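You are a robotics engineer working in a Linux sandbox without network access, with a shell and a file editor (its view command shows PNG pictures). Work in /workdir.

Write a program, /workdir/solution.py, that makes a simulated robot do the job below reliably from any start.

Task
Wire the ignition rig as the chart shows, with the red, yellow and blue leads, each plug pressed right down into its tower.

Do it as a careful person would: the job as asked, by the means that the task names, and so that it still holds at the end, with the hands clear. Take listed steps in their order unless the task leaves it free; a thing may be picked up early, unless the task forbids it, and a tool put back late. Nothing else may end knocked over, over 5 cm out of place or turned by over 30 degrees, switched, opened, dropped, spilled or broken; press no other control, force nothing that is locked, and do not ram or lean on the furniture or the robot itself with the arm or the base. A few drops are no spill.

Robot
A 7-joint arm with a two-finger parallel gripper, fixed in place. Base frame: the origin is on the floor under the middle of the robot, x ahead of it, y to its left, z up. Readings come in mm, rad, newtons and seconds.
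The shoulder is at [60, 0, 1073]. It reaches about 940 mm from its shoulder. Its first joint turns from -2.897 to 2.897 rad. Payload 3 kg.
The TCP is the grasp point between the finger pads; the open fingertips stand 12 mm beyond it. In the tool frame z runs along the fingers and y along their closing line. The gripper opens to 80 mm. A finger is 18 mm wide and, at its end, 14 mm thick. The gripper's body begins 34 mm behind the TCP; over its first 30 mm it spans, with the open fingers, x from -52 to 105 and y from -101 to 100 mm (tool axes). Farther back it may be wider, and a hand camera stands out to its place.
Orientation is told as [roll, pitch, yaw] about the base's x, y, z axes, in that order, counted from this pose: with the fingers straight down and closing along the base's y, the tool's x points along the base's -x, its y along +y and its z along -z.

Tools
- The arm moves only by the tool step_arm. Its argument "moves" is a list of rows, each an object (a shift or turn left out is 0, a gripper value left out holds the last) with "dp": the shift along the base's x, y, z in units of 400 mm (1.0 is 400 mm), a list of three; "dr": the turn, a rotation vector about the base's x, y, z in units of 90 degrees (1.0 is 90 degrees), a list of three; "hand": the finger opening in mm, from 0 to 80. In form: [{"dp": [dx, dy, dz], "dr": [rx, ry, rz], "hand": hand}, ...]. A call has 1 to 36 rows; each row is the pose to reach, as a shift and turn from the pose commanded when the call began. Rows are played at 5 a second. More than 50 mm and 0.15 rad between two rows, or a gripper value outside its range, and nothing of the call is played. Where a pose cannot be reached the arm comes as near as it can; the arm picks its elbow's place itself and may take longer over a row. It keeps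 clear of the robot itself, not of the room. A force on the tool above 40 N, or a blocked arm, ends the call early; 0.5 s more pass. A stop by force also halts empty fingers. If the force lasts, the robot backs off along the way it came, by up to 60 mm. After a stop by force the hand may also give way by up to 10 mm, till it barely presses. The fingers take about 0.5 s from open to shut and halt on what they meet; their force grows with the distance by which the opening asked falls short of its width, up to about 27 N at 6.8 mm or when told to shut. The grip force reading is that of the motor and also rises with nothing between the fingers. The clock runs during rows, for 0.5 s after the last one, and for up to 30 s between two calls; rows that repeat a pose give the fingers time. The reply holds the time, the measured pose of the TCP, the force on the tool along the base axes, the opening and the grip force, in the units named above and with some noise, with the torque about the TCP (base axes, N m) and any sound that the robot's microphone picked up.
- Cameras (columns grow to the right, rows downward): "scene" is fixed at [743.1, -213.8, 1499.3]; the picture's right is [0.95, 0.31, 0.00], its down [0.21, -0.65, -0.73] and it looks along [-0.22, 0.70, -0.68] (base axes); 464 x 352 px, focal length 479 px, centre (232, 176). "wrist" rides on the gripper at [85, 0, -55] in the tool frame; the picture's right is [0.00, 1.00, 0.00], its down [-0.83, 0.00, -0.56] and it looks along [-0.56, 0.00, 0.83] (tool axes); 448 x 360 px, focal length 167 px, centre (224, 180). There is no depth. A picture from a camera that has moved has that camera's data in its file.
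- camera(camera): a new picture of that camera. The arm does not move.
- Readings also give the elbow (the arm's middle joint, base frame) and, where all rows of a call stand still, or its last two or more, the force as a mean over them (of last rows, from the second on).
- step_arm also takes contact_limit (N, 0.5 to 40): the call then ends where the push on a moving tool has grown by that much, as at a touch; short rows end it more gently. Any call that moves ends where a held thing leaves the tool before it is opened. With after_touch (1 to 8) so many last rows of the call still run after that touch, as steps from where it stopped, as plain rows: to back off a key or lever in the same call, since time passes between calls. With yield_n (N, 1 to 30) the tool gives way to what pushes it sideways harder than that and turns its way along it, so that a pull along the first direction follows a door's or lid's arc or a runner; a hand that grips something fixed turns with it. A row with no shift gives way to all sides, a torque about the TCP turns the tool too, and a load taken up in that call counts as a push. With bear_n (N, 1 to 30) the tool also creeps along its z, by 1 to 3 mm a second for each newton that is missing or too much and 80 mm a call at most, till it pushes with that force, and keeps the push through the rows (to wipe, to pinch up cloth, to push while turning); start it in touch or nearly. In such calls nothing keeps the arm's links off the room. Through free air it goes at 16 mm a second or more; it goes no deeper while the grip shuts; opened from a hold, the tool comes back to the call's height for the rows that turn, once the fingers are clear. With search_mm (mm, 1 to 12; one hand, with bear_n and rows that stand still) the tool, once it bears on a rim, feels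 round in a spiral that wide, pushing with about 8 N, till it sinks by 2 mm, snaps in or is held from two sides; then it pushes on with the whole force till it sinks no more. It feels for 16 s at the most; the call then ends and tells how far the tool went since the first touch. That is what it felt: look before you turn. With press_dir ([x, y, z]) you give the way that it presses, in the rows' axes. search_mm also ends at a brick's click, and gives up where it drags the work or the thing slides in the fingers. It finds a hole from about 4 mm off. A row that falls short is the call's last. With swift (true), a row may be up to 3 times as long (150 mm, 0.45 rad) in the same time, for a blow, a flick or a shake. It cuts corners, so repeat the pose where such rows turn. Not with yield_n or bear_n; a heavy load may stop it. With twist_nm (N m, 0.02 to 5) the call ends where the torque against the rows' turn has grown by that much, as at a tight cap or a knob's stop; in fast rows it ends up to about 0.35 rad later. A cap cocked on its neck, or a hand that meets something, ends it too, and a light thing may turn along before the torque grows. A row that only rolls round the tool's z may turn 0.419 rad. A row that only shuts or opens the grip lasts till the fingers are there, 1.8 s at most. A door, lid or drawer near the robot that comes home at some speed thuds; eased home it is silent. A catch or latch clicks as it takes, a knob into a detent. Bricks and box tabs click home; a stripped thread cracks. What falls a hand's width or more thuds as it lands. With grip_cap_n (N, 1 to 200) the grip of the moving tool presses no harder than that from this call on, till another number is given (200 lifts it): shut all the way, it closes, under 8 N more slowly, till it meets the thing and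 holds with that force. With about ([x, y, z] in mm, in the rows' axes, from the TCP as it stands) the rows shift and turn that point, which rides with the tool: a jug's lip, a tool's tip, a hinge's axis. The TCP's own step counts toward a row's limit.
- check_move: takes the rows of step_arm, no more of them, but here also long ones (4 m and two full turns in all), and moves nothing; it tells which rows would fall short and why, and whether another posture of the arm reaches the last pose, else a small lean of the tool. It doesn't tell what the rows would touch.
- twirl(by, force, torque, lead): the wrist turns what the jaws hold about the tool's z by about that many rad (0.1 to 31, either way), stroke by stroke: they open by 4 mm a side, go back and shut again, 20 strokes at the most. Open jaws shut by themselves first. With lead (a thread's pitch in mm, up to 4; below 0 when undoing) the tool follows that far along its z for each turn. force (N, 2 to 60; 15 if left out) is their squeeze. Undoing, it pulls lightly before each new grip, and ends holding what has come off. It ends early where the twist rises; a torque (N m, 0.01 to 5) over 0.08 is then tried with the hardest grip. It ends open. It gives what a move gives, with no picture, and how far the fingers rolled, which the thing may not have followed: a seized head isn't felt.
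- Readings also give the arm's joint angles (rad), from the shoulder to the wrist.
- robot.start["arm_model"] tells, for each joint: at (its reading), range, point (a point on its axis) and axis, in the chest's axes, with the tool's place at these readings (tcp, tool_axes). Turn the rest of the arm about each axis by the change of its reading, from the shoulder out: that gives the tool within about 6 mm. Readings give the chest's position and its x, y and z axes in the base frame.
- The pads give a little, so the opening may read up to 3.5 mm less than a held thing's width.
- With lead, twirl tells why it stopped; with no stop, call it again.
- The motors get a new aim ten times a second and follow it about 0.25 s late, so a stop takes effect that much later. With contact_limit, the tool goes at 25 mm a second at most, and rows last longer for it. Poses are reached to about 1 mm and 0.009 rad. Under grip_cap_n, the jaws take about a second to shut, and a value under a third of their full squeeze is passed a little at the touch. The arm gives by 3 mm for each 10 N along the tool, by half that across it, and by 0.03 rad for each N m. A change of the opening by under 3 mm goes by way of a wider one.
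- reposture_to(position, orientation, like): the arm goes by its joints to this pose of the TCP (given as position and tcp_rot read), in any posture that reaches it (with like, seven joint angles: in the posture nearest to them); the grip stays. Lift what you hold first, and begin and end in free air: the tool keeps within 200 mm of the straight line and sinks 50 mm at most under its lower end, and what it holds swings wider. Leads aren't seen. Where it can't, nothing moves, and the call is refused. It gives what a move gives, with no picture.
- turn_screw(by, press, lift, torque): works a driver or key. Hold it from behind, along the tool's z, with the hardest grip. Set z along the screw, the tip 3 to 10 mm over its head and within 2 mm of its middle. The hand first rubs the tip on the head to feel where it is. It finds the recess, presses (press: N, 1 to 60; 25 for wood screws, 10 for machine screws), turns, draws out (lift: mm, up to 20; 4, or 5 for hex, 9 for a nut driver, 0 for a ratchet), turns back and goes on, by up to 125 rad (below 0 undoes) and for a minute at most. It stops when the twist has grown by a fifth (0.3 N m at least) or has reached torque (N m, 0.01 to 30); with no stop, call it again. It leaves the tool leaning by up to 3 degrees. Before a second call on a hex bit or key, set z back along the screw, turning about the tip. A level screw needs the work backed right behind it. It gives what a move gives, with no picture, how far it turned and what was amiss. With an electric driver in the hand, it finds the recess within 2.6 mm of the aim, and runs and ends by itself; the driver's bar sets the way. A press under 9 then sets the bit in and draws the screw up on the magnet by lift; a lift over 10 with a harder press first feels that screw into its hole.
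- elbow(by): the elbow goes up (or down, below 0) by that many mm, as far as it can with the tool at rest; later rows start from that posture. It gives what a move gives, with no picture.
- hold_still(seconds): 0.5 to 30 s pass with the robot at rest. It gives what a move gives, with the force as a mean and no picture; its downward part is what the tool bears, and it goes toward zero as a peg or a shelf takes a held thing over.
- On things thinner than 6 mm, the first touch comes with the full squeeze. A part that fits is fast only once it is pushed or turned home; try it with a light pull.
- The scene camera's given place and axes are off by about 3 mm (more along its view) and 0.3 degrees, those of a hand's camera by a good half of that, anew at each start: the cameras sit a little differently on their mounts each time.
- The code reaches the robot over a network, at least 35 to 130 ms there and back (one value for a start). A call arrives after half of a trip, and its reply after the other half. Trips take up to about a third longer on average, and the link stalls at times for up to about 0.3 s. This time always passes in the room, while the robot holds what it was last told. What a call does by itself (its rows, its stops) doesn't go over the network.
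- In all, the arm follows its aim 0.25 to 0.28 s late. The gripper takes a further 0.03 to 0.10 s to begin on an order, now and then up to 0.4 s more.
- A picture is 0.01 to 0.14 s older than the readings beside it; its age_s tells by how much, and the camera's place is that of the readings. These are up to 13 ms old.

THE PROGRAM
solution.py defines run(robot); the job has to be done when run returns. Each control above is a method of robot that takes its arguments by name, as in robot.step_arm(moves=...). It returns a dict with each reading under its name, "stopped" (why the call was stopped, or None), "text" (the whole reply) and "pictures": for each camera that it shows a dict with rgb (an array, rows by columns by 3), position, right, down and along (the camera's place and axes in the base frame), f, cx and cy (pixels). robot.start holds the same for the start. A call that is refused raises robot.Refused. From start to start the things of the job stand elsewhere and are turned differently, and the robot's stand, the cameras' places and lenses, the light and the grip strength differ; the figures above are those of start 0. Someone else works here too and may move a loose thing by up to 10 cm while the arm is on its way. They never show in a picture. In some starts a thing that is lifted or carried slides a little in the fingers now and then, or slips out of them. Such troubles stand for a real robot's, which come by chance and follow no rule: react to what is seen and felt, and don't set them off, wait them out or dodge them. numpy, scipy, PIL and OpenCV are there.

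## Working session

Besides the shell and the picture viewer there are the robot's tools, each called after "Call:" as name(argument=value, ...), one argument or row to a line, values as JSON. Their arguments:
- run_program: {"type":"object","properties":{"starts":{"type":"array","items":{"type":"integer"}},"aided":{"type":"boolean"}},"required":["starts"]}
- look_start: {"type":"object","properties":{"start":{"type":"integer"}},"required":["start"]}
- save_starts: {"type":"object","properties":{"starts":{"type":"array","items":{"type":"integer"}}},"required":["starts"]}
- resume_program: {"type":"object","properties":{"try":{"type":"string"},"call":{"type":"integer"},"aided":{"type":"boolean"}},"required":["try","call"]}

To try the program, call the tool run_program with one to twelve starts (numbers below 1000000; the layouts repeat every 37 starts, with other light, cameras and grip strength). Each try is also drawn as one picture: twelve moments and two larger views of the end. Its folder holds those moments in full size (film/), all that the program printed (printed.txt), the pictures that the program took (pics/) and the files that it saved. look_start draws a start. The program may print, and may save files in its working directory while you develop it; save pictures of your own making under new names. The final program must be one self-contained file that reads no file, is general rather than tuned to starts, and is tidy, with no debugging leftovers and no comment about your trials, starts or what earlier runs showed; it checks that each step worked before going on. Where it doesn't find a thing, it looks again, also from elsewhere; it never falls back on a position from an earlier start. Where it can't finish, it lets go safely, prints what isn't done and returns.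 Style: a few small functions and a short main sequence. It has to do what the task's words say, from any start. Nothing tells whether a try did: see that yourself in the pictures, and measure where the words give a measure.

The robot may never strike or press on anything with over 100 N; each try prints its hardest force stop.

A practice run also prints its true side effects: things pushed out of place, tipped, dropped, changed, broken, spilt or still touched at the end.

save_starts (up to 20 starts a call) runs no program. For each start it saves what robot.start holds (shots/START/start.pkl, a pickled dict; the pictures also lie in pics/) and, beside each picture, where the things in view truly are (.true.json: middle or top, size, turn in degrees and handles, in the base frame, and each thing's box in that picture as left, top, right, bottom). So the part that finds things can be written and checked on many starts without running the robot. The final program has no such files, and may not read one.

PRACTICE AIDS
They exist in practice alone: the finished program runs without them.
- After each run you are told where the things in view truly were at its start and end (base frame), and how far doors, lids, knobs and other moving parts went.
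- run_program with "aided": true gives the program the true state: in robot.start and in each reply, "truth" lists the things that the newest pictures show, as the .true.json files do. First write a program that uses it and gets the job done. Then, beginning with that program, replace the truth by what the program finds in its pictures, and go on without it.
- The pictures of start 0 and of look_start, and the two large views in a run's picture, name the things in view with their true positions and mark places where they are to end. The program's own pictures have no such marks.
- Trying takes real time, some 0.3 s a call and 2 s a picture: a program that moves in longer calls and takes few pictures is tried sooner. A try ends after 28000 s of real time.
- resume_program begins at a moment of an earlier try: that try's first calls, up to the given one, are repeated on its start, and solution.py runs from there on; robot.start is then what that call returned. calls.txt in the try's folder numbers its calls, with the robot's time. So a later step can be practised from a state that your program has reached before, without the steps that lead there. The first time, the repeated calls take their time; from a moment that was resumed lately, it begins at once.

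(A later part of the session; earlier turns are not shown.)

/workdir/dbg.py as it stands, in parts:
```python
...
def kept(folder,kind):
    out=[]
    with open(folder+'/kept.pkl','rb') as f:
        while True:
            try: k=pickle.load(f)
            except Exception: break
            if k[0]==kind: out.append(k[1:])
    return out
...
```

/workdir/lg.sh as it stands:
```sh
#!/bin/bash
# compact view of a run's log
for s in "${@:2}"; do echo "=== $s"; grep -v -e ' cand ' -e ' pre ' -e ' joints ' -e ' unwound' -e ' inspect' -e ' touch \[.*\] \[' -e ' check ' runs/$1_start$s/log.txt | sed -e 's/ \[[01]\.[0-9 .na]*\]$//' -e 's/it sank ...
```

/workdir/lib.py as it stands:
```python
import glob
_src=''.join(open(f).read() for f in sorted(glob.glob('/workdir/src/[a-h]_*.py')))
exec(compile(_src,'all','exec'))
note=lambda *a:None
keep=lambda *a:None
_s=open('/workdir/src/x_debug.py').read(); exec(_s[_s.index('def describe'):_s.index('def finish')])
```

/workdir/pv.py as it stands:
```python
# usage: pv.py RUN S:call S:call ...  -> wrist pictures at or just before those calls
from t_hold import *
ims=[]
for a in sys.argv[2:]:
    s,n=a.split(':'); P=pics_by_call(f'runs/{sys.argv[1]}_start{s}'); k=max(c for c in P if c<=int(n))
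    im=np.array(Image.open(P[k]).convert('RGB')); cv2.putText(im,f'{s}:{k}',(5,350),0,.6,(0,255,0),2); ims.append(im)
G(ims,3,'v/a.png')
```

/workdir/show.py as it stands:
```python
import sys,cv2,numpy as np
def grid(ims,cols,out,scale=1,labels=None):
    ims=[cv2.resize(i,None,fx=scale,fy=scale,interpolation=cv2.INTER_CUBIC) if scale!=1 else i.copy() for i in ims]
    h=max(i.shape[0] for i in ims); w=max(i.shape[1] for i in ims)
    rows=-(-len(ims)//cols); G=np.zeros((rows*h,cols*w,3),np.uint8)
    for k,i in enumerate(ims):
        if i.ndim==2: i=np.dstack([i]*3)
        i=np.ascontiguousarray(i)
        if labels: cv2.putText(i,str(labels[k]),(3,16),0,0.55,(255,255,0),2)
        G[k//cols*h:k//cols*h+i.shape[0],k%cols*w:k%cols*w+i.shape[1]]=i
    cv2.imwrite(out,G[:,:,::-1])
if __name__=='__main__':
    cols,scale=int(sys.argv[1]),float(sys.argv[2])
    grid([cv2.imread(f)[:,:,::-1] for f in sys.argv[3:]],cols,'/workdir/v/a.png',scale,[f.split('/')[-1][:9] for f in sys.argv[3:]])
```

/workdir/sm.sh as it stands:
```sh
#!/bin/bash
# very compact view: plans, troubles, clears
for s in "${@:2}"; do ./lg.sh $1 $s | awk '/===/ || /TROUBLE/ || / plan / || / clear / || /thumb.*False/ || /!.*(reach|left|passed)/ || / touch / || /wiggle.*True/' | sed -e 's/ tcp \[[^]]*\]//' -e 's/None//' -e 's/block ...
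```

Call:
run_program(
  starts=[37,43,44,47,50,57,2,18,23,28,29,34],
  aided=true,
)

```text
start 37: the program ran to its end; ended at 2700 s after 1279 calls; force stops 0; side effects: none; picture: runs/016_start37/film.png
truly, at the start (base frame, mm): red lead middle [599.0, 649.0, 783.0]; red plug middle [532.0, 693.0, 753.0], turned -34.0 degrees; yellow lead middle [477.0, 348.0, 772.0]; yellow plug middle [406.0, 474.0, 778.0], turned -61.0 degrees; yellow plug middle [588.0, 328.0, 782.0], turned -139.0 degrees; blue lead middle [780.0, 306.0, 778.0]; blue plug middle [761.0, 433.0, 762.0], turned -165.0 degrees; blue plug middle [816.0, 282.0, 772.0], turned 2.0 degrees
truly, at the end (base frame, mm): red lead middle [549.0, 479.0, 852.0]; red plug middle [538.0, 528.0, 864.0], turned -37.0 degrees; red plug middle [600.0, 463.0, 864.0], turned 69.0 degrees; yellow lead middle [578.0, 371.0, 860.0]; yellow plug middle [577.0, 477.0, 864.0], turned -96.0 degrees; yellow plug middle [660.0, 381.0, 864.0], turned -122.0 degrees; blue lead middle [601.0, 364.0, 854.0]; blue plug middle [685.0, 354.0, 864.0], turned -170.0 degrees; blue plug middle [619.0, 431.0, 864.0], turned -86.0 degrees; ignition rig middle [609.0, 447.0, 804.0], turned -49.0 degrees; ignition board middle [552.0, 396.0, 756.0], turned -49.0 degrees
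Trying again: the plug is not where it was seen.
Trying again: the plug is not where it was seen.
Trying again: the plug is not where it was seen.
seated 6 clock 2700.1 calls 1279 real 2479

start 43: the program ran to its end; ended at 1258 s after 611 calls; force stops 0; side effects: none; picture: runs/016_start43/film.png
truly, at the start (base frame, mm): red lead middle [549.0, -284.0, 767.0]; red plug middle [645.0, -248.0, 763.0], turned -83.0 degrees; red plug middle [561.0, -376.0, 782.0], turned 134.0 degrees; yellow lead middle [397.0, -353.0, 777.0]; yellow plug middle [431.0, -299.0, 761.0], turned 72.0 degrees; yellow plug middle [339.0, -497.0, 769.0], turned 64.0 degrees; blue lead middle [196.0, -667.0, 769.0]; blue plug middle [285.0, -708.0, 778.0], turned -170.0 degrees; blue plug middle [243.0, -740.0, 778.0], turned 114.0 degrees; ignition rig middle [405.0, -524.0, 804.0], turned -135.0 degrees; ignition board middle [352.0, -471.0, 756.0], turned -135.0 degrees
truly, at the end (base frame, mm): red lead middle [480.0, -475.0, 830.0]; red plug middle [420.0, -516.0, 864.0], turned -34.0 degrees; red plug middle [485.0, -450.0, 864.0], turned -79.0 degrees; yellow lead middle [363.0, -540.0, 878.0]; yellow plug middle [435.0, -487.0, 864.0], turned 143.0 degrees; yellow plug middle [344.0, -578.0, 864.0], turned 124.0 degrees; blue lead middle [324.0, -607.0, 845.0]; blue plug middle [323.0, -611.0, 864.0], turned -15.0 degrees; blue plug middle [395.0, -539.0, 864.0], turned -94.0 degrees; ignition rig middle [405.0, -524.0, 804.0], turned -135.0 degrees; ignition board middle [352.0, -471.0, 756.0], turned -135.0 degrees
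seated 6 clock 1257.8 calls 611 real 1379

start 44: the program ran to its end; ended at 1687 s after 782 calls; force stops 0; side effects: none; picture: runs/016_start44/film.png
truly, at the start (base frame, mm): red lead middle [622.0, 471.0, 766.0]; red plug middle [596.0, 575.0, 759.0], turned -107.0 degrees; red plug middle [684.0, 492.0, 763.0], turned 21.0 degrees; yellow lead middle [528.0, 219.0, 758.0]; yellow plug middle [546.0, 350.0, 767.0], turned 101.0 degrees; yellow plug middle [541.0, 74.0, 768.0], turned -145.0 degrees; blue lead middle [774.0, -30.0, 752.0]; blue plug middle [735.0, 69.0, 760.0], turned 62.0 degrees; blue plug middle [735.0, -127.0, 760.0], turned -73.0 degrees; ignition rig middle [647.0, 201.0, 804.0], turned -90.0 degrees; ignition board middle [572.0, 201.0, 756.0], turned -90.0 degrees
truly, at the end (base frame, mm): red lead middle [656.0, 283.0, 824.0]; red plug middle [651.0, 220.0, 864.0], turned 29.0 degrees; red plug middle [649.0, 311.0, 864.0], turned -23.0 degrees; yellow lead middle [617.0, 173.0, 838.0]; yellow plug middle [645.0, 253.0, 864.0], turned 106.0 degrees; yellow plug middle [643.0, 120.0, 864.0], turned 178.0 degrees; blue lead middle [688.0, 104.0, 823.0]; blue plug middle [650.0, 184.0, 864.0], turned -33.0 degrees; blue plug middle [652.0, 80.0, 864.0], turned 5.0 degrees; ignition rig middle [646.0, 202.0, 804.0], turned -90.0 degrees; ignition board middle [572.0, 201.0, 756.0], turned -90.0 degrees
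seated 6 clock 1686.5 calls 782 real 1772

start 47: the program ran to its end; ended at 4077 s after 1962 calls; force stops 1, the hardest at 40 N; side effects: none; picture: runs/016_start47/film.png
truly, at the start (base frame, mm): red lead middle [449.0, 689.0, 762.0]; red plug middle [438.0, 757.0, 760.0], turned -50.0 degrees; red plug middle [512.0, 688.0, 761.0], turned 68.0 degrees; yellow lead middle [490.0, 368.0, 758.0]; yellow plug middle [402.0, 452.0, 766.0], turned 133.0 degrees; yellow plug middle [571.0, 269.0, 776.0], turned -29.0 degrees; blue lead middle [767.0, 299.0, 764.0]; blue plug middle [808.0, 389.0, 765.0], turned -89.0 degrees; blue plug middle [846.0, 346.0, 761.0], turned -159.0 degrees; ignition board middle [551.0, 396.0, 756.0], turned -45.0 degrees; ignition rig middle [604.0, 449.0, 804.0], turned -45.0 degrees
truly, at the end (base frame, mm): red lead middle [541.0, 520.0, 827.0]; red plug middle [593.0, 467.0, 864.0], turned 99.0 degrees; red plug middle [530.0, 531.0, 864.0], turned 9.0 degrees; yellow lead middle [672.0, 254.0, 771.0]; yellow plug middle [763.0, 316.0, 788.0], turned 102.0 degrees; yellow plug middle [569.0, 243.0, 772.0], turned 126.0 degrees; blue lead middle [648.0, 400.0, 850.0]; blue plug middle [618.0, 444.0, 864.0], turned 52.0 degrees; blue plug middle [693.0, 369.0, 864.0], turned 74.0 degrees; ignition rig middle [605.0, 451.0, 804.0], turned -45.0 degrees; ignition board middle [552.0, 397.0, 756.0], turned -45.0 degrees
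Trying again: the fingers met something beside the lead.
Trying again: the fingers met something beside the lead.
Trying again: the fingers met something beside the lead.
Trying again: the plug did not go in.
Trying again: the lead caught on something or slipped out.
Trying again: the lead caught on something or slipped out.
Not done: the plug for distributor 1 is not seated.
Not done: the plug for tester 1 is not seated.
seated 4 clock 4077.0 calls 1962 real 3498

start 50: the program ran to its end; ended at 1437 s after 699 calls; force stops 1, the hardest at 40 N; side effects: none; picture: runs/016_start50/film.png
truly, at the start (base frame, mm): red lead middle [226.0, 638.0, 771.0]; red plug middle [206.0, 694.0, 778.0], turned -167.0 degrees; red plug middle [338.0, 621.0, 778.0], turned 82.0 degrees; yellow lead middle [435.0, 371.0, 771.0]; yellow plug middle [358.0, 484.0, 782.0], turned -133.0 degrees; yellow plug middle [515.0, 316.0, 778.0], turned -47.0 degrees; blue lead middle [599.0, 310.0, 778.0]; blue plug middle [609.0, 388.0, 768.0], turned -132.0 degrees; blue plug middle [713.0, 354.0, 763.0], turned -170.0 degrees; ignition board middle [424.0, 445.0, 756.0], turned -45.0 degrees; ignition rig middle [477.0, 498.0, 804.0], turned -45.0 degrees
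truly, at the end (base frame, mm): red lead middle [483.0, 601.0, 828.0]; red plug middle [469.0, 513.0, 864.0], turned 46.0 degrees; red plug middle [402.0, 578.0, 864.0], turned 8.0 degrees; yellow lead middle [443.0, 448.0, 878.0]; yellow plug middle [531.0, 439.0, 864.0], turned -162.0 degrees; yellow plug middle [439.0, 532.0, 864.0], turned 174.0 degrees; blue lead middle [558.0, 431.0, 852.0]; blue plug middle [492.0, 489.0, 864.0], turned 13.0 degrees; blue plug middle [565.0, 416.0, 864.0], turned 74.0 degrees; ignition rig middle [477.0, 498.0, 804.0], turned -45.0 degrees; ignition board middle [425.0, 445.0, 756.0], turned -45.0 degrees
Trying again: the arm fell short of the lead.
seated 6 clock 1437.3 calls 699 real 1501

start 57: the program ran to its end; ended at 1374 s after 614 calls; force stops 0; side effects: none; picture: runs/016_start57/film.png
truly, at the start (base frame, mm): red lead middle [287.0, 598.0, 768.0]; red plug middle [336.0, 640.0, 778.0], turned -111.0 degrees; yellow lead middle [364.0, 307.0, 772.0]; yellow plug middle [318.0, 428.0, 782.0], turned -135.0 degrees; yellow plug middle [452.0, 276.0, 779.0], turned -81.0 degrees; blue lead middle [639.0, 201.0, 763.0]; blue plug middle [608.0, 332.0, 778.0], turned -165.0 degrees; blue plug middle [733.0, 171.0, 762.0], turned -47.0 degrees; ignition rig middle [438.0, 439.0, 804.0], turned -46.0 degrees; ignition board middle [384.0, 387.0, 756.0], turned -46.0 degrees
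truly, at the end (base frame, mm): red lead middle [399.0, 472.0, 842.0]; red plug middle [431.0, 453.0, 864.0], turned 25.0 degrees; red plug middle [366.0, 520.0, 864.0], turned -6.0 degrees; yellow lead middle [447.0, 404.0, 865.0]; yellow plug middle [491.0, 377.0, 864.0], turned -142.0 degrees; yellow plug middle [401.0, 473.0, 864.0], turned -165.0 degrees; blue lead middle [512.0, 376.0, 867.0]; blue plug middle [453.0, 427.0, 864.0], turned -25.0 degrees; blue plug middle [526.0, 355.0, 864.0], turned 46.0 degrees; ignition rig middle [438.0, 439.0, 804.0], turned -46.0 degrees; ignition board middle [384.0, 387.0, 756.0], turned -46.0 degrees
seated 6 clock 1373.8 calls 614 real 1498

start 2: the program ran to its end; ended at 4038 s after 1916 calls; force stops 0; side effects: none; picture: runs/016_start2/film.png
truly, at the start (base frame, mm): red lead middle [283.0, 605.0, 770.0]; red plug middle [374.0, 619.0, 778.0], turned 131.0 degrees; red plug middle [361.0, 576.0, 782.0], turned -139.0 degrees; yellow lead middle [378.0, 275.0, 761.0]; yellow plug middle [298.0, 398.0, 771.0], turned -131.0 degrees; yellow plug middle [452.0, 196.0, 771.0], turned -59.0 degrees; blue lead middle [613.0, 309.0, 826.0]; blue plug middle [578.0, 236.0, 778.0], turned -165.0 degrees; blue plug middle [708.0, 288.0, 778.0], turned 72.0 degrees
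truly, at the end (base frame, mm): red lead middle [393.0, 483.0, 820.0]; red plug middle [455.0, 423.0, 864.0], turned 45.0 degrees; red plug middle [411.0, 580.0, 778.0], turned -167.0 degrees; yellow lead middle [427.0, 270.0, 763.0]; yellow plug middle [564.0, 242.0, 762.0], turned 126.0 degrees; yellow plug middle [325.0, 292.0, 770.0], turned 146.0 degrees; blue lead middle [425.0, 374.0, 852.0]; blue plug middle [473.0, 392.0, 864.0], turned -58.0 degrees; blue plug middle [353.0, 429.0, 773.0], turned -51.0 degrees; ignition rig middle [461.0, 408.0, 804.0], turned -51.0 degrees; ignition board middle [404.0, 360.0, 756.0], turned -51.0 degrees
Trying again: the lead is not between the fingers.
Trying again: the lead is not between the fingers.
Trying again: the lead is not between the fingers.
Trying again: the lead is not between the fingers.
Trying again: the lead caught on something or slipped out.
Trying again: the fingers met something beside the lead.
Trying again: the lead is not between the fingers.
Trying again: the fingers met something beside the lead.
Trying again: the plug did not come with the fingers.
Trying again: the fingers met something beside the lead.
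Trying again: the fingers met something beside the lead.
Not done: the plug for coil is not seated.
Not done: the plug for distributor 1 is not seated.
Not done: the plug for distributor centre is not seated.
Not done: the plug for distributor 2 is not seated.
Not done: the plug for tester 1 is not seated.
Not done: the plug for tester 2 is not seated.
seated 0 clock 4038.3 calls 1916 real 3616

start 18: the program ran to its end; ended at 1277 s after 598 calls; force stops 1, the hardest at 40 N; side effects: none; picture: runs/016_start18/film.png
truly, at the start (base frame, mm): red lead middle [253.0, 552.0, 771.0]; red plug middle [361.0, 652.0, 778.0], turned -152.0 degrees; red plug middle [321.0, 481.0, 778.0], turned -152.0 degrees; yellow lead middle [438.0, 267.0, 774.0]; yellow plug middle [370.0, 406.0, 771.0], turned -44.0 degrees; yellow plug middle [482.0, 210.0, 763.0], turned -66.0 degrees; blue lead middle [641.0, 203.0, 766.0]; blue plug middle [660.0, 290.0, 774.0], turned -40.0 degrees; blue plug middle [715.0, 141.0, 773.0], turned 110.0 degrees; ignition rig middle [505.0, 408.0, 804.0], turned -45.0 degrees; ignition board middle [452.0, 355.0, 756.0], turned -45.0 degrees
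truly, at the end (base frame, mm): red lead middle [471.0, 450.0, 835.0]; red plug middle [430.0, 488.0, 864.0], turned 15.0 degrees; red plug middle [496.0, 423.0, 864.0], turned 56.0 degrees; yellow lead middle [495.0, 400.0, 857.0]; yellow plug middle [559.0, 349.0, 864.0], turned -154.0 degrees; yellow plug middle [467.0, 442.0, 864.0], turned 177.0 degrees; blue lead middle [583.0, 327.0, 858.0]; blue plug middle [590.0, 327.0, 864.0], turned 114.0 degrees; blue plug middle [520.0, 398.0, 864.0], turned -7.0 degrees; ignition rig middle [505.0, 408.0, 804.0], turned -44.0 degrees; ignition board middle [452.0, 355.0, 756.0], turned -45.0 degrees
seated 6 clock 1277.2 calls 598 real 1413

start 23: the program ran to its end; ended at 1898 s after 867 calls; force stops 0; side effects: none; picture: runs/016_start23/film.png
truly, at the start (base frame, mm): red lead middle [249.0, 765.0, 770.0]; red plug middle [335.0, 810.0, 778.0], turned 132.0 degrees; red plug middle [326.0, 736.0, 782.0], turned -135.0 degrees; yellow lead middle [389.0, 576.0, 781.0]; yellow plug middle [329.0, 692.0, 777.0], turned 49.0 degrees; yellow plug middle [460.0, 461.0, 782.0], turned -135.0 degrees; blue lead middle [724.0, 472.0, 784.0]; blue plug middle [673.0, 561.0, 759.0], turned -8.0 degrees; blue plug middle [714.0, 475.0, 766.0], turned -12.0 degrees
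truly, at the end (base frame, mm): red lead middle [409.0, 634.0, 879.0]; red plug middle [463.0, 596.0, 864.0], turned 96.0 degrees; red plug middle [399.0, 659.0, 865.0], turned -13.0 degrees; yellow lead middle [466.0, 567.0, 868.0]; yellow plug middle [437.0, 614.0, 864.0], turned 172.0 degrees; yellow plug middle [528.0, 523.0, 864.0], turned 173.0 degrees; blue lead middle [534.0, 595.0, 868.0]; blue plug middle [563.0, 497.0, 864.0], turned 66.0 degrees; blue plug middle [481.0, 568.0, 865.0], turned -165.0 degrees; ignition rig middle [474.0, 580.0, 804.0], turned -45.0 degrees; ignition board middle [421.0, 527.0, 756.0], turned -45.0 degrees
Trying again: the plug did not go in.
Trying again: the fingers met something beside the lead.
Trying again: the fingers met something beside the lead.
seated 6 clock 1897.8 calls 867 real 1955

start 28: the program ran to its end; ended at 1665 s after 796 calls; force stops 0; side effects: none; picture: runs/016_start28/film.png
truly, at the start (base frame, mm): red lead middle [394.0, 379.0, 770.0]; red plug middle [310.0, 463.0, 778.0], turned -33.0 degrees; red plug middle [458.0, 468.0, 778.0], turned -121.0 degrees; yellow lead middle [517.0, 165.0, 760.0]; yellow plug middle [431.0, 269.0, 772.0], turned -154.0 degrees; yellow plug middle [596.0, 92.0, 770.0], turned -50.0 degrees; blue lead middle [779.0, 55.0, 771.0]; blue plug middle [753.0, 133.0, 782.0], turned -135.0 degrees; blue plug middle [821.0, 154.0, 778.0], turned -67.0 degrees; ignition board middle [545.0, 229.0, 756.0], turned -45.0 degrees
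truly, at the end (base frame, mm): red lead middle [543.0, 356.0, 823.0]; red plug middle [588.0, 298.0, 866.0], turned 77.0 degrees; red plug middle [523.0, 362.0, 864.0], turned 9.0 degrees; yellow lead middle [599.0, 243.0, 879.0]; yellow plug middle [651.0, 222.0, 864.0], turned -156.0 degrees; yellow plug middle [560.0, 316.0, 864.0], turned 178.0 degrees; blue lead middle [654.0, 236.0, 866.0]; blue plug middle [684.0, 200.0, 864.0], turned 85.0 degrees; blue plug middle [608.0, 276.0, 864.0], turned 87.0 degrees; ignition rig middle [598.0, 282.0, 804.0], turned -45.0 degrees; ignition board middle [545.0, 229.0, 756.0], turned -45.0 degrees
Trying again: the plug did not go in.
Trying again: the plug did not go in.
seated 6 clock 1665.2 calls 796 real 1806

start 29: the program ran to its end; ended at 1121 s after 532 calls; force stops 0; side effects: none; picture: runs/016_start29/film.png
truly, at the start (base frame, mm): red lead middle [279.0, 711.0, 768.0]; red plug middle [315.0, 806.0, 764.0], turned -56.0 degrees; red plug middle [277.0, 742.0, 778.0], turned -34.0 degrees; yellow lead middle [332.0, 484.0, 767.0]; yellow plug middle [288.0, 554.0, 766.0], turned 100.0 degrees; yellow plug middle [428.0, 361.0, 773.0], turned 103.0 degrees; blue lead middle [559.0, 308.0, 770.0]; blue plug middle [624.0, 408.0, 778.0], turned -122.0 degrees; blue plug middle [664.0, 254.0, 778.0], turned 152.0 degrees; ignition rig middle [426.0, 520.0, 804.0], turned -47.0 degrees; ignition board middle [371.0, 470.0, 756.0], turned -47.0 degrees
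truly, at the end (base frame, mm): red lead middle [378.0, 589.0, 835.0]; red plug middle [418.0, 536.0, 864.0], turned 53.0 degrees; red plug middle [355.0, 604.0, 864.0], turned 8.0 degrees; yellow lead middle [394.0, 488.0, 831.0]; yellow plug middle [390.0, 556.0, 864.0], turned 172.0 degrees; yellow plug middle [477.0, 459.0, 864.0], turned -161.0 degrees; blue lead middle [483.0, 435.0, 858.0]; blue plug middle [509.0, 435.0, 864.0], turned 76.0 degrees; blue plug middle [440.0, 510.0, 864.0], turned -6.0 degrees; ignition rig middle [426.0, 521.0, 804.0], turned -47.0 degrees; ignition board middle [371.0, 470.0, 756.0], turned -47.0 degrees
seated 6 clock 1121.3 calls 532 real 1284

start 34: the program ran to its end; ended at 1248 s after 604 calls; force stops 0; side effects: none; picture: runs/016_start34/film.png
truly, at the start (base frame, mm): red lead middle [604.0, 183.0, 768.0]; red plug middle [706.0, 181.0, 764.0], turned -83.0 degrees; red plug middle [611.0, 159.0, 782.0], turned 179.0 degrees; yellow lead middle [415.0, -55.0, 770.0]; yellow plug middle [498.0, 54.0, 778.0], turned 174.0 degrees; yellow plug middle [436.0, -165.0, 778.0], turned -165.0 degrees; blue lead middle [663.0, -338.0, 765.0]; blue plug middle [578.0, -228.0, 771.0], turned -12.0 degrees; blue plug middle [732.0, -305.0, 754.0], turned -89.0 degrees; ignition rig middle [601.0, -56.0, 804.0], turned -91.0 degrees; ignition board middle [526.0, -55.0, 756.0], turned -91.0 degrees
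truly, at the end (base frame, mm): red lead middle [627.0, -44.0, 856.0]; red plug middle [606.0, -43.0, 864.0], turned -31.0 degrees; red plug middle [607.0, 53.0, 864.0], turned -42.0 degrees; yellow lead middle [559.0, -85.0, 826.0]; yellow plug middle [599.0, -12.0, 864.0], turned -141.0 degrees; yellow plug middle [595.0, -137.0, 864.0], turned 164.0 degrees; blue lead middle [649.0, -157.0, 821.0]; blue plug middle [603.0, -177.0, 864.0], turned 23.0 degrees; blue plug middle [603.0, -76.0, 864.0], turned -63.0 degrees; ignition rig middle [601.0, -56.0, 804.0], turned -91.0 degrees; ignition board middle [526.0, -55.0, 756.0], turned -91.0 degrees
Trying again: the plug did not come with the fingers.
seated 6 clock 1247.7 calls 604 real 1453
```

```bash
cd /workdir; ./sm.sh 016 2 | head -70; ./lg.sh 016 28 | head -30 | cut -c1-150; grep 'inspect red' runs/016_start28/log.txt | tail -4
```

```text
=== 2
43 R ->dcentre 7.8 [-234 44 -69] spin -180 lean 15 pl 16 o 90 turn 271
95 R ->coil 1.0 [-214 12 -66] spin 0 lean 0 pl 5 o 60 turn 46
145 Y ->b-75 9.0 [-124 -160 -76] spin -180 lean 15 pl 30 o -90 turn -4
199 Y ->t1 6.0 [ 174 -148 -77] spin -166 lean 15 pl 28 o -110 turn -76
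250 Y t1->d1 1.0 [82 0 16] spin 0 lean 15 pl 13 o -140 turn -31
307 clear Y (-75, -87, -65) held 32 off -> (11, -151, -65) over -6 tilt 5->5 lean 0->0 turn 30
314 !! lead is not between the fingers
357 clear Y (-75, -88, -65) held 38 off -> (-5, -147, -66) over -8 tilt 6->9 lean 25->15 turn -10
364 !! lead is not between the fingers
407 clear Y (-75, -87, -65) held 29 off -> (-5, -150, -65) over 87 tilt 6->1 lean 25->21 turn 35
414 !! lead is not between the fingers
457 clear Y (-74, -87, -65) held 35 off -> (-6, -164, -66) over 68 tilt 5->1 lean 20->15 turn 93
464 !! lead is not between the fingers
507 clear Y (-74, -87, -65) held 42 off -> (11, -151, -65) over -24 tilt 5->5 lean 15->15 turn 9
558 clear Y (68, -196, -81) held 14 off -> (-2, -136, -61) over -38 tilt 161->60 lean 56->45 turn 72
610 clear Y (-59, -236, -84) held 14 off -> (80, -134, -65) over -39 tilt 169->75 lean 52->45 turn 54
665 Y d1->b214 HANG 48.2 [-47 0 17] spin 0 lean 15 pl 14 o -150 turn -7
732 Y ->b214 HANG 44.5 [216 12 -64] spin 0 lean 15 pl 14 o 170 turn -16
786 Y ->d1 3.1 [ 342 -200 -75] spin 0 lean 0 pl 42 o 50 turn -13
837 Y d1->b214 HANG 52.1 [-47 0 16] spin 0 lean 0 pl 3 o -20 turn -71
891 Y ->b-75 HANG 37.8 [215 13 -65] spin 0 lean 15 pl 15 o -100 turn 263
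948 B ->b214 9.9 [215 86 -78] spin -13 lean 15 pl 32 o 150 turn 28
1002 B ->d2 4.5 [148 -70 -75] spin 10 lean 15 pl 43 o 30 turn -221
1054 B ->t2 2.7 [217 9 -66] spin 0 lean 15 pl 16 o 110 turn 76
1106 Y ->b214 HANG 46.0 [-73 -89 -65] spin -180 lean 15 pl 18 o 10 turn 99
1167 clear Y (380, -126, -106) held 33 off -> (123, -149, -67) over -34 tilt 89->23 lean 20->47 turn -83
1212 Y ->d1 28.1 [ 110 -158 -92] spin 75 lean 90 pl 1 o 170 turn 250
1225 !! lead caught on something or slipped out
1261 Y ->b75 29.7 [ 24 -209 -77] spin 10 lean 30 pl 38 o 120 turn -78
1315 Y ->b75 17.8 [ 4 -169 -79] spin 2 lean 30 pl 33 o 130 turn -78
1320 ! [' joint 6 at its end ; short by 5.0 mm and 0.0 rad)'] [ 0 0 -1]
1320 touch [ -0.3 -0.7 -19.6]
1322 !! fingers met something beside the lead
1359 Y ->b75 23.1 [ 4 -169 -79] spin 32 lean 30 pl 21 o 90 turn -112
1413 Y ->b75 13.2 [ 0 -164 -76] spin 3 lean 15 pl 39 o 110 turn -81
1431 ! [' joint 6, 7 at its end ; short by 21.0 mm and 0.017 rad)'] [-0 -0 -0]
1432 ! [' joint 6, 7 at its end ; short by 25.0 mm and 0.035 rad)'] [-0 0 0]
1433 ! [' joint 6, 7 at its end ; short by 12.0 mm and 0.017 rad)'] [ 1 1 -0]
1434 ! [' joint 6, 7 at its end ; short by 11.0 mm and 0.105 rad)']
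1436 ! [' joint 6, 7 at its end ; short by 12.0 mm and 0.017 rad)'] [-0 -0 0]
1437 ! [' joint 6, 7 at its end ; short by 29.0 mm and 0.087 rad)']
1439 ! [' joint 6, 7 at its end ; short by 9.0 mm and 0.017 rad)'] [ 1 0 -0]
1443 ! [' joint 5, 6 at its end ; short by 6.0 mm and 0.105 rad)'] [ 0 -0 1]
1446 ! [' joint 5, 6 at its end ; short by 6.0 mm and 0.052 rad)'] [-0 -0 1]
1449 ! [' joint 5, 6 at its end ; short by 23.0 mm and 0.07 rad)'] [-0 0 0]
1452 ! [' joint 5, 6 at its end ; short by 5.0 mm and 0.052 rad)']
1455 ! [' joint 5, 6 at its end ; short by 2.0 mm and 0.122 rad)'] [ 1 1 -1]
1457 ! [' joint 5, 6 at its end ; short by 9.0 mm and 0.017 rad)'] [-1 0 -0]
1458 ! [' joint 5, 6 at its end ; short by 3.0 mm and 0.052 rad)'] [-0 -1 0]
1460 ! [' joint 5, 6 at its end ; short by 10.0 mm and 0.017 rad)'] [-0 -0 -0]
1461 ! [' joint 5, 6 at its end ; short by 10.0 mm and 0.087 rad)'] [ 1 0 -0]
1464 ! [' joint 5, 6 at its end ; short by 11.0 mm and 0.105 rad)'] [-0 0 0]
1467 ! [' joint 6, 7 at its end ; short by 4.0 mm and 0.122 rad)'] [ 0 -1 1]
1470 ! [' joint 6, 7 at its end ; short by 2.0 mm and 0.122 rad)'] [-1 0 1]
1481 clear Y (61, -105, -58) held 62 off -> (161, -149, -64) over 186 tilt 37->7 lean 40->0 turn -68
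1488 !! lead is not between the fingers
1525 Y ->b75 5.9 [ 61 -104 -59] spin 0 lean 0 pl 39 o 110 turn -23
1580 Y ->b75 6.5 [ 61 -103 -59] spin 0 lean 0 pl 38 o 110 turn -21
1634 B d2->d2 2.4 [15 1 17] spin 0 lean 15 pl 16 o 40 turn 27
1684 Y ->b75 5.5 [ 61 -102 -59] spin 0 lean 15 pl 38 o 110 turn -27
1738 B d2->d2 2.5 [14 0 17] spin -180 lean 15 pl 11 o -40 turn -45
1743 touch [ 1 -2 -3.9]
1745 !! fingers met something beside the lead
1763 thumb dcentre False -4.1 [-0 0 0]
1767 thumb t2 False -4.1 [ 0 0 -0]
1771 thumb coil False -4.4 [ 1 -0 1]
1775 thumb d2 False -4.9 [ 0 1 -0]
1798 R ->b-214 5.7 [-133 -24 16] spin 0 lean 15 pl 16 o 40 turn -23
1807 !! plug did not come with the fingers
=== 28
1 sighting [609.89031721 267.2939103 855 318 ] 0.82
19 rig [597.4 282.1 854.9 315.1] [ 0.2 1.1 -2.2] 0.66
19 chart [[0.6000000238418579, 0.0, 0.6000000238418579, 0.0, 0.0, 0.0], [0.0, 0.6000000238418579, 0.0, 0.0, 0.6000000238418579, 0.0], [0.0, 0.0, 0.0, 
34 options ['b-214:2', 'b-296:8', 'b-296:9', 'b-75:11', 'b-75:11'] 42 2
43 close red at [-231 33 -76] out -75 axis -151 err [-0.9 -0.1 0.9] yaw+1 tilt 1/3
44 plan red None->block -214 end [-335 -76] cost 1.6 from [-232 37 -69] tcp [ 0 0 22] spin -180 lean 15 picklean 15 outlet -60 turn 15
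50 shut 15.7 [ 1.1 -0.1 0.6]
54 hold red at [-212 6 -50] out -60 axis 15 err [-0.3 -0.7 0.6] yaw+1 tilt 0/2 15.6
56 ! in row 6: sank [] [-1 0 3]
56 search [-0.2 0.4 -0.1] [-1 0 3]
58 wiggle [False, False]
75 options ['dcentre:1', 'coil:9', 'b-214H:34', 'b-296H:39', 'b75H:41'] 44 2
84 close red at [-316 -78 -76] out 6 axis 29 err [-0.7 0.4 0.6] yaw-1 tilt 4/4
85 plan red None->dcentre end [-215 10] cost 0.6 from [-320 -78 -69] tcp [ 0 0 22] spin 0 lean 15 picklean 19 outlet 100 turn 94
91 shut 15.6 [-1 -0.4 0.4]
95 hold red at [-17 5 33] out 100 axis -127 err [ 0.2 -0.1 0.4] yaw-0 tilt 0/0 15.6
97 ! ['heard: snap'] [-6 10 6]
97 search [ 1.2 -1.7 0.8] [-6 10 6]
125 options ['coil:1'] 46 1
134 close red at [-211 11 -72] out -7 axis 147 err [0.4 0.8 0.1] yaw+6 tilt 3/6
135 plan red None->coil end [-39 77] cost 1.0 from [-215 12 -65] tcp [ 0 0 22] spin 0 lean 15 picklean 12 outlet 60 turn 68
141 shut 15.4
145 hold red at [-109 4 32] out 60 axis -6 err [-0.1 0.9 0.1] yaw+6 tilt 0/1 15.4
147 ! in row 6: sank ['heard: snap'] [ 1 2 -2]
147 search [-0 -1.1 -0.5] [ 1 2 -2]
175 options ['b-75:4', 'd1:18', 'b75:20', 't1:21', 'b214H:35'] 42 2
184 close yellow at [-110 -127 -82] out -103 axis -98 err [-1 -0.6 0.9] yaw+5 tilt 37/36
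186 plan yellow None->block -75 end [ 137 -156] cost 4.4 from [-109 -128 -74] tcp [ 0 0 22] spin -180 lean 0 picklean 37 outlet -120 turn -18
192 shut 15.4 [-0.5 0.1 -0.1]
743 inspect red at [-18.   5.  11.] out 120 axis -109 err [-0.4  0.2  0.3] yaw-1 tilt 2/1 0.98 [0.2 0.3 1.2]
743 inspect red at [-110.    4.    9.] out 57 axis -38 err [-0.5  0.9 -0.2] yaw+3 tilt 3/1 0.98 [ 0.1  0.4 -1.2]
794 inspect red at [-18.   5.  11.] out 120 axis -115 err [-0.3  0.4  0.3] yaw-2 tilt 1/1 0.97 [0.4 0.6 1.3]
794 inspect red at [-110.    4.    9.] out 58 axis -35 err [-0.5  0.8 -0.1] yaw+4 tilt 3/1 0.98 [ 0.1  0.3 -1. ]
```

View /workdir/runs/016_start2/film.png

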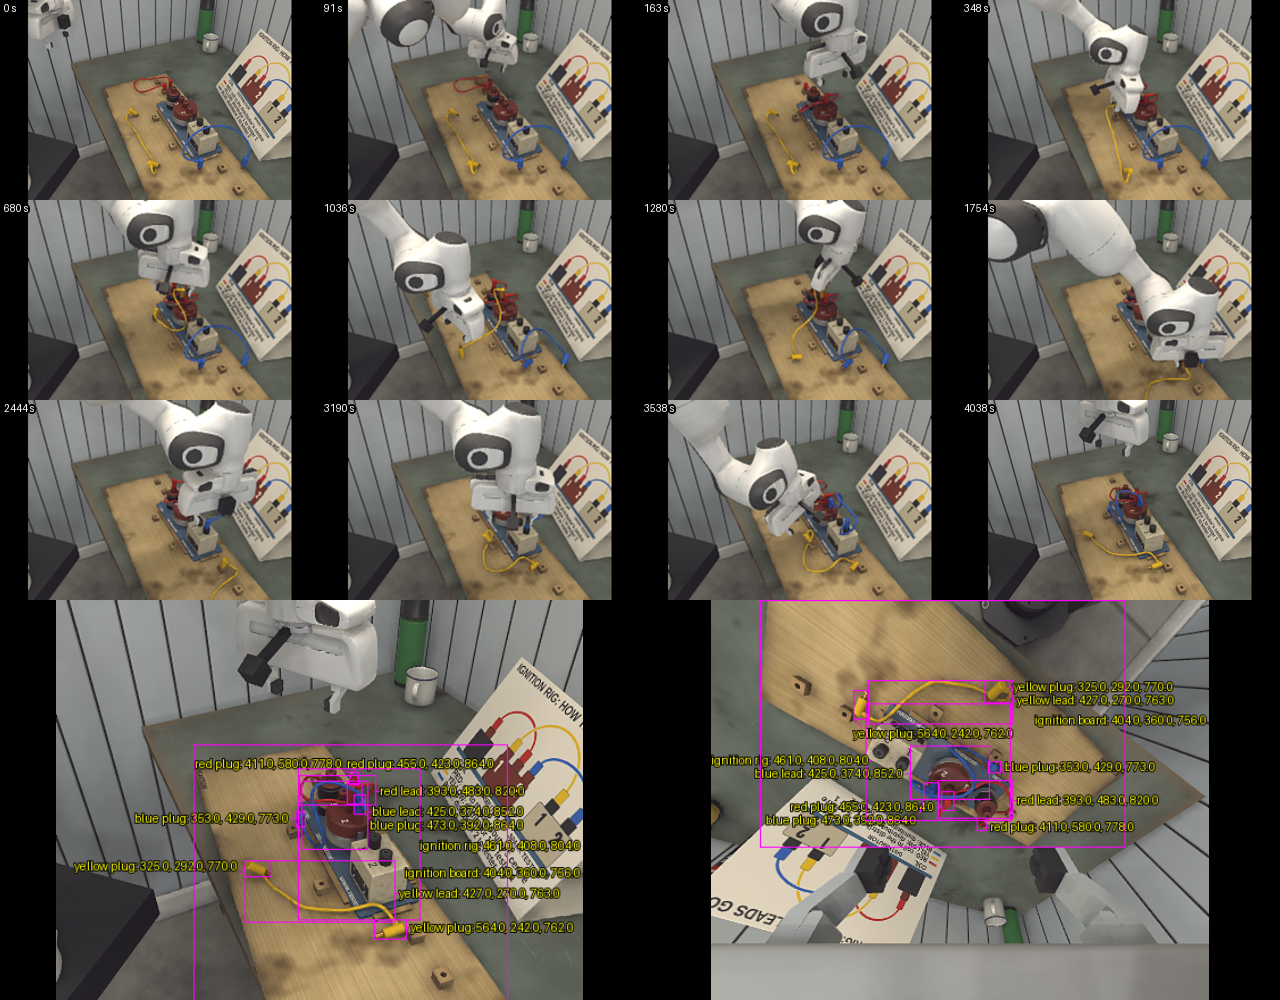

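```bash
cd /workdir; grep ' rig ' runs/016_start2/log.txt; awk '$1>1690 && $1<1810' runs/016_start2/log.txt | sed -e 's/  */ /g' | cut -c1-170; python3 - <<'E'
from dbg import *
last=None
for k,d,tr in kept('runs/016_start2','state'):
    t=[(x['name'],np.round(x['centre']).tolist(),x['yaw']) for x in tr if 'ignition' in x['name']]
    if t!=last and t: print(k,t); last=t
E
```

```text
19 rig [498.6 410.1 854.5 311.2] [-1.3 -0.5 -1.8] 0.69
1694 hold yellow at [ 74. -86. -50.] out 110 axis 3 err [ 0.3 -0.8 -0.7] yaw-4 tilt 0/1 15.2
1695 ! in row 10: limit [] [-0. 0. 0.]
1695 touch [0.5 0.1 1.5] [-0. 0. 0.]
1696 ! in row 6: it sank and bears again, or is held from two sides [] [-2. -2. 6.]
1696 search [ 0.5 0.1 -1.5] [-2. -2. 6.]
1697 ! in row 4: limit [] [-0. 0. -0.]
1698 ! in row 4: limit [] [-1. 0. -0.]
1698 wiggle [False, False]
1703 joints [-1.3 0.5 2.2 2.3 -0.4 1.2 -0.2]
1704 unwound [ 0.7 -0.2 0. 2.3 0. 1.1 -0.5]
1716 inspect red at [-17. 6. 9.] out 97 axis 18 err [ 0.7 -0.4 -0.6] yaw+0 tilt 1/1 1.0 [ 0.8 1.1 -1.1]
1716 inspect red at [-110. 5. 9.] out 65 axis 9 err [ 0.7 0.1 -0.4] yaw+1 tilt 2/1 1.0 [ 0.7 0.3 -0.8]
1716 inspect blue at [124. -4. 10.] out -56 axis -128 err [ 0.1 -1.3 -0.5] yaw+3 tilt 3/2 0.99 [-0.9 -0.3 0.1]
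1716 inspect blue at [20. 1. 10.] out 1 axis -37 err [ 0.7 -0.1 -0.4] yaw-1 tilt 1/2 0.98 [1.2 0.3 0.2]
1728 options ['d2:2'] 50 0
1737 close blue at [19. 1. 10.] out 5 axis -161 err [ 1.5 -1.5 -1.4] yaw+7 tilt 4/5 [0.97 0.99 0.96 1.02 0.97 0.94 0.98]
1738 plan blue distributor 2->distributor 2 end [166. -67.] cost 2.5 from [14. 0. 17.] tcp [ 0. 0. 22.] spin -180 lean 15 picklean 11 outlet -40 turn -45
1741 pre blue at [19. 1. 10.] out 5 axis -161 err [-0.5 0.5 -0.4] yaw+5 tilt 4/2 1.0
1743 touch [ 1. -2. -3.9]
1745 TROUBLE the fingers met something beside the lead
1747 ! ['heard: pop, thud'] [ 1. -0. -0.]
1747 joints [-0. -0.4 0.7 2.3 0.3 1.1 -0.7]
1748 unwound [ 0.7 -0.2 0. 2.3 0. 1.1 -0.5]
1760 inspect red at [-16. -11. 6.] out -71 axis -108 err [24.5 -7.8 -3.8] yaw-165 tilt 156/1 0.0 [ -9. -4.3 -19.3]
1760 inspect red at [-120. 3. 17.] out -158 axis -76 err [25.7 6.5 7.9] yaw+140 tilt 51/2 0.62 [-2.2 1.6 5.5]
1760 inspect blue at [123. 2. 16.] out 59 axis 39 err [108.8 -73.1 4.3] yaw+68 tilt 147/2 0.0 [ 1.9 -0.7 -9.4]
1760 inspect blue at [15. -1. 25.] out -88 axis -102 err [36.2 6.2 13.3] yaw-79 tilt 164/2 0.34 [ 1.3 1.4 -0.1]
1763 thumb distributor centre False -4.1 [-0. 0. 0.]
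1767 thumb tester 2 False -4.1 [ 0. 0. -0.]
1771 thumb coil False -4.4 [ 1. -0. 1.]
1775 thumb distributor 2 False -4.9 [ 0. 1. -0.]
1788 cand red at [-131. -20. 9.] out 62 axis 15 err [ 1.1 -0.4 -0.8] yaw+0 tilt 1/2 [1.01 1. 1.02 1.02] 7.5
1788 cand red at [-38. -24. 9.] out 93 axis -119 err [ 0.4 -0.1 -1. ] yaw-1 tilt 2/1 [1. 0.97 0.99 1. ] 7.1
1788 options ['b-214:5', 'b75:14', 'dcentre:19', 'coil:23', 'b-214:23'] 42 2
1797 close red at [-131. -20. 9.] out 62 axis 23 err [ 1. -0.6 -0.7] yaw+1 tilt 1/2 [1.02 1.02 1. 1.01 0.97 1. 1. ]
1798 plan red None->block -214 end [-38. -28.] cost 5.7 from [-133. -24. 16.] tcp [ 0. 0. 26.] spin 0 lean 15 picklean 16 outlet 40 turn -23
1801 pre red at [-131. -20. 9.] out 62 axis 23 err [ 1. -0.6 -0.7] yaw+1 tilt 1/2 0.98
1804 shut 15.3 [ 0.4 0.1 -0.3]
1805 ! in row 2: limit [] [-0. 1. -0.]
1807 TROUBLE the plug did not come with the fingers
1809 joints [ 0.4 -0.3 0.4 2.3 0.1 1.1 -0.6]
33 [('ignition rig', [498.0, 411.0, 804.0], -49.0), ('ignition board', [442.0, 361.0, 756.0], -49.0)]
135 [('ignition board', [442.0, 361.0, 756.0], -49.0), ('ignition rig', [498.0, 411.0, 804.0], -49.0)]
189 [('ignition rig', [498.0, 411.0, 804.0], -49.0), ('ignition board', [442.0, 361.0, 756.0], -49.0)]
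722 [('ignition board', [442.0, 361.0, 756.0], -49.0), ('ignition rig', [498.0, 411.0, 804.0], -49.0)]
776 [('ignition rig', [498.0, 411.0, 804.0], -49.0), ('ignition board', [442.0, 361.0, 756.0], -49.0)]
1788 [('ignition rig', [461.0, 408.0, 804.0], -51.0), ('ignition board', [404.0, 360.0, 756.0], -51.0)]
```

```bash
cd /workdir; grep -e ' shut ' -e ' cand ' -e ' options' -e ' joints' -e ' search' -e wiggle -e heard runs/016_start2/log.txt | awk '($1>280 && $1<470 && !/joints|options/) || ($1>740 && $1<840) || ($1>1400 && $1<1530 && /joints|cand|search|wig/)' | sed -e 's/  */ /g' -e 's/\. / /g' -e 's/ \[[01]\.[0-9 .na]*\].*$//' | cut -c1-130; python3 pv.py 016 2:300 2:307 2:825 2:1737 2:1741 2:1760
```

```text
291 cand yellow at [-72 -90 -73.] out -32 axis 16 err [ 1.1 -0.1 -1.6] yaw+6 tilt 1/5
312 shut 0.1 [ 0.3 -0.5 -0.6]
341 cand yellow at [-72 -90 -73.] out -32 axis 60 err [ 0.8 -0.4 -1.3] yaw+5 tilt 2/5
362 shut 0.2 [-0.8 0 -0.5]
391 cand yellow at [-71 -91 -73.] out -34 axis 102 err [ 0.7 -1.2 -2 ] yaw+4 tilt 4/5
412 shut 0.1 [-0.5 -0 -1.2]
441 cand yellow at [-70 -90 -73.] out -30 axis 27 err [ 0.8 -1.2 -1.1] yaw+4 tilt 2/5
462 shut 0.0 [-0 0.3 0.3]
745 search [-3 -0.3 -0.1] [0 0 0.]
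747 wiggle [False, False]
752 joints [ 1.2 -0.3 -0.4 2.3 -0.1 1.1 -0.4]
776 cand yellow at [ 340 -200 -84.] out 69 axis 48 err [-0.2 -0.7 -0.2] yaw+4 tilt 43/41
776 cand yellow at [208 13 -70.] out 153 axis 119 err [-0.6 -0.5 -2.1] yaw-1 tilt 9/8
776 options ['d1:3', 't1:10', 'b-75H:62', 'b214H:64', 'b75H:68'] 64 2
792 shut 15.4
799 ! in row 6: it sank and bears again, or is held from two sides ['heard: snap'] [-0 -1 1.]
799 search [-0.7 0.7 -0.1] [-0 -1 1.]
803 joints [ 0.9 -0.2 -0.1 2.3 -0 1.1 -0.5]
827 cand yellow at [113 -71 -85.] out -30 axis -128 err [ 1.1 -0.7 0.7] yaw+3 tilt 113/114
827 options ['b214H:53', 'b75H:54', 'b-75H:54', 't1:59'] 54 1
1403 cand yellow at [193 -18 -92.] out -178 axis 92 err [ 0.4 -1.6 0.5] yaw+0 tilt 88/83 [1 1.03 1.05 1.02] 8.7
1403 cand yellow at [ -1 -159 -83.] out 176 axis -127 err [ 1.4 -0.2 -0.6] yaw-1 tilt 49/49
1425 search [ 0.6 -0.3 -1.4] [1 1 1.]
1427 wiggle [False, False]
1432 joints [ 0.7 0.5 -0.3 2 -2.6 -0.6 2.1]
1456 cand yellow at [ 60 -98 -67.] out 135 axis -135 err [ 0.3 -0.9 -3.5] yaw-0 tilt 37/42
1456 cand yellow at [ 63 -97 -64.] out 135 axis -140 err [ 3.4 -2.2 -0.1] yaw-1 tilt 57/42
1490 joints [ 2.7 0.6 -2.1 2.3 0.6 1.2 -1 ]
1515 cand yellow at [196 -16 -93.] out -162 axis 108 err [ 0.7 -1.1 -0.2] yaw+1 tilt 90/88 [1 1.01 1.02 nan] 7.7
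1515 cand yellow at [ 61 -98 -65.] out 135 axis -136 err [ 0.9 -1 -1.9] yaw-1 tilt 39/42
```

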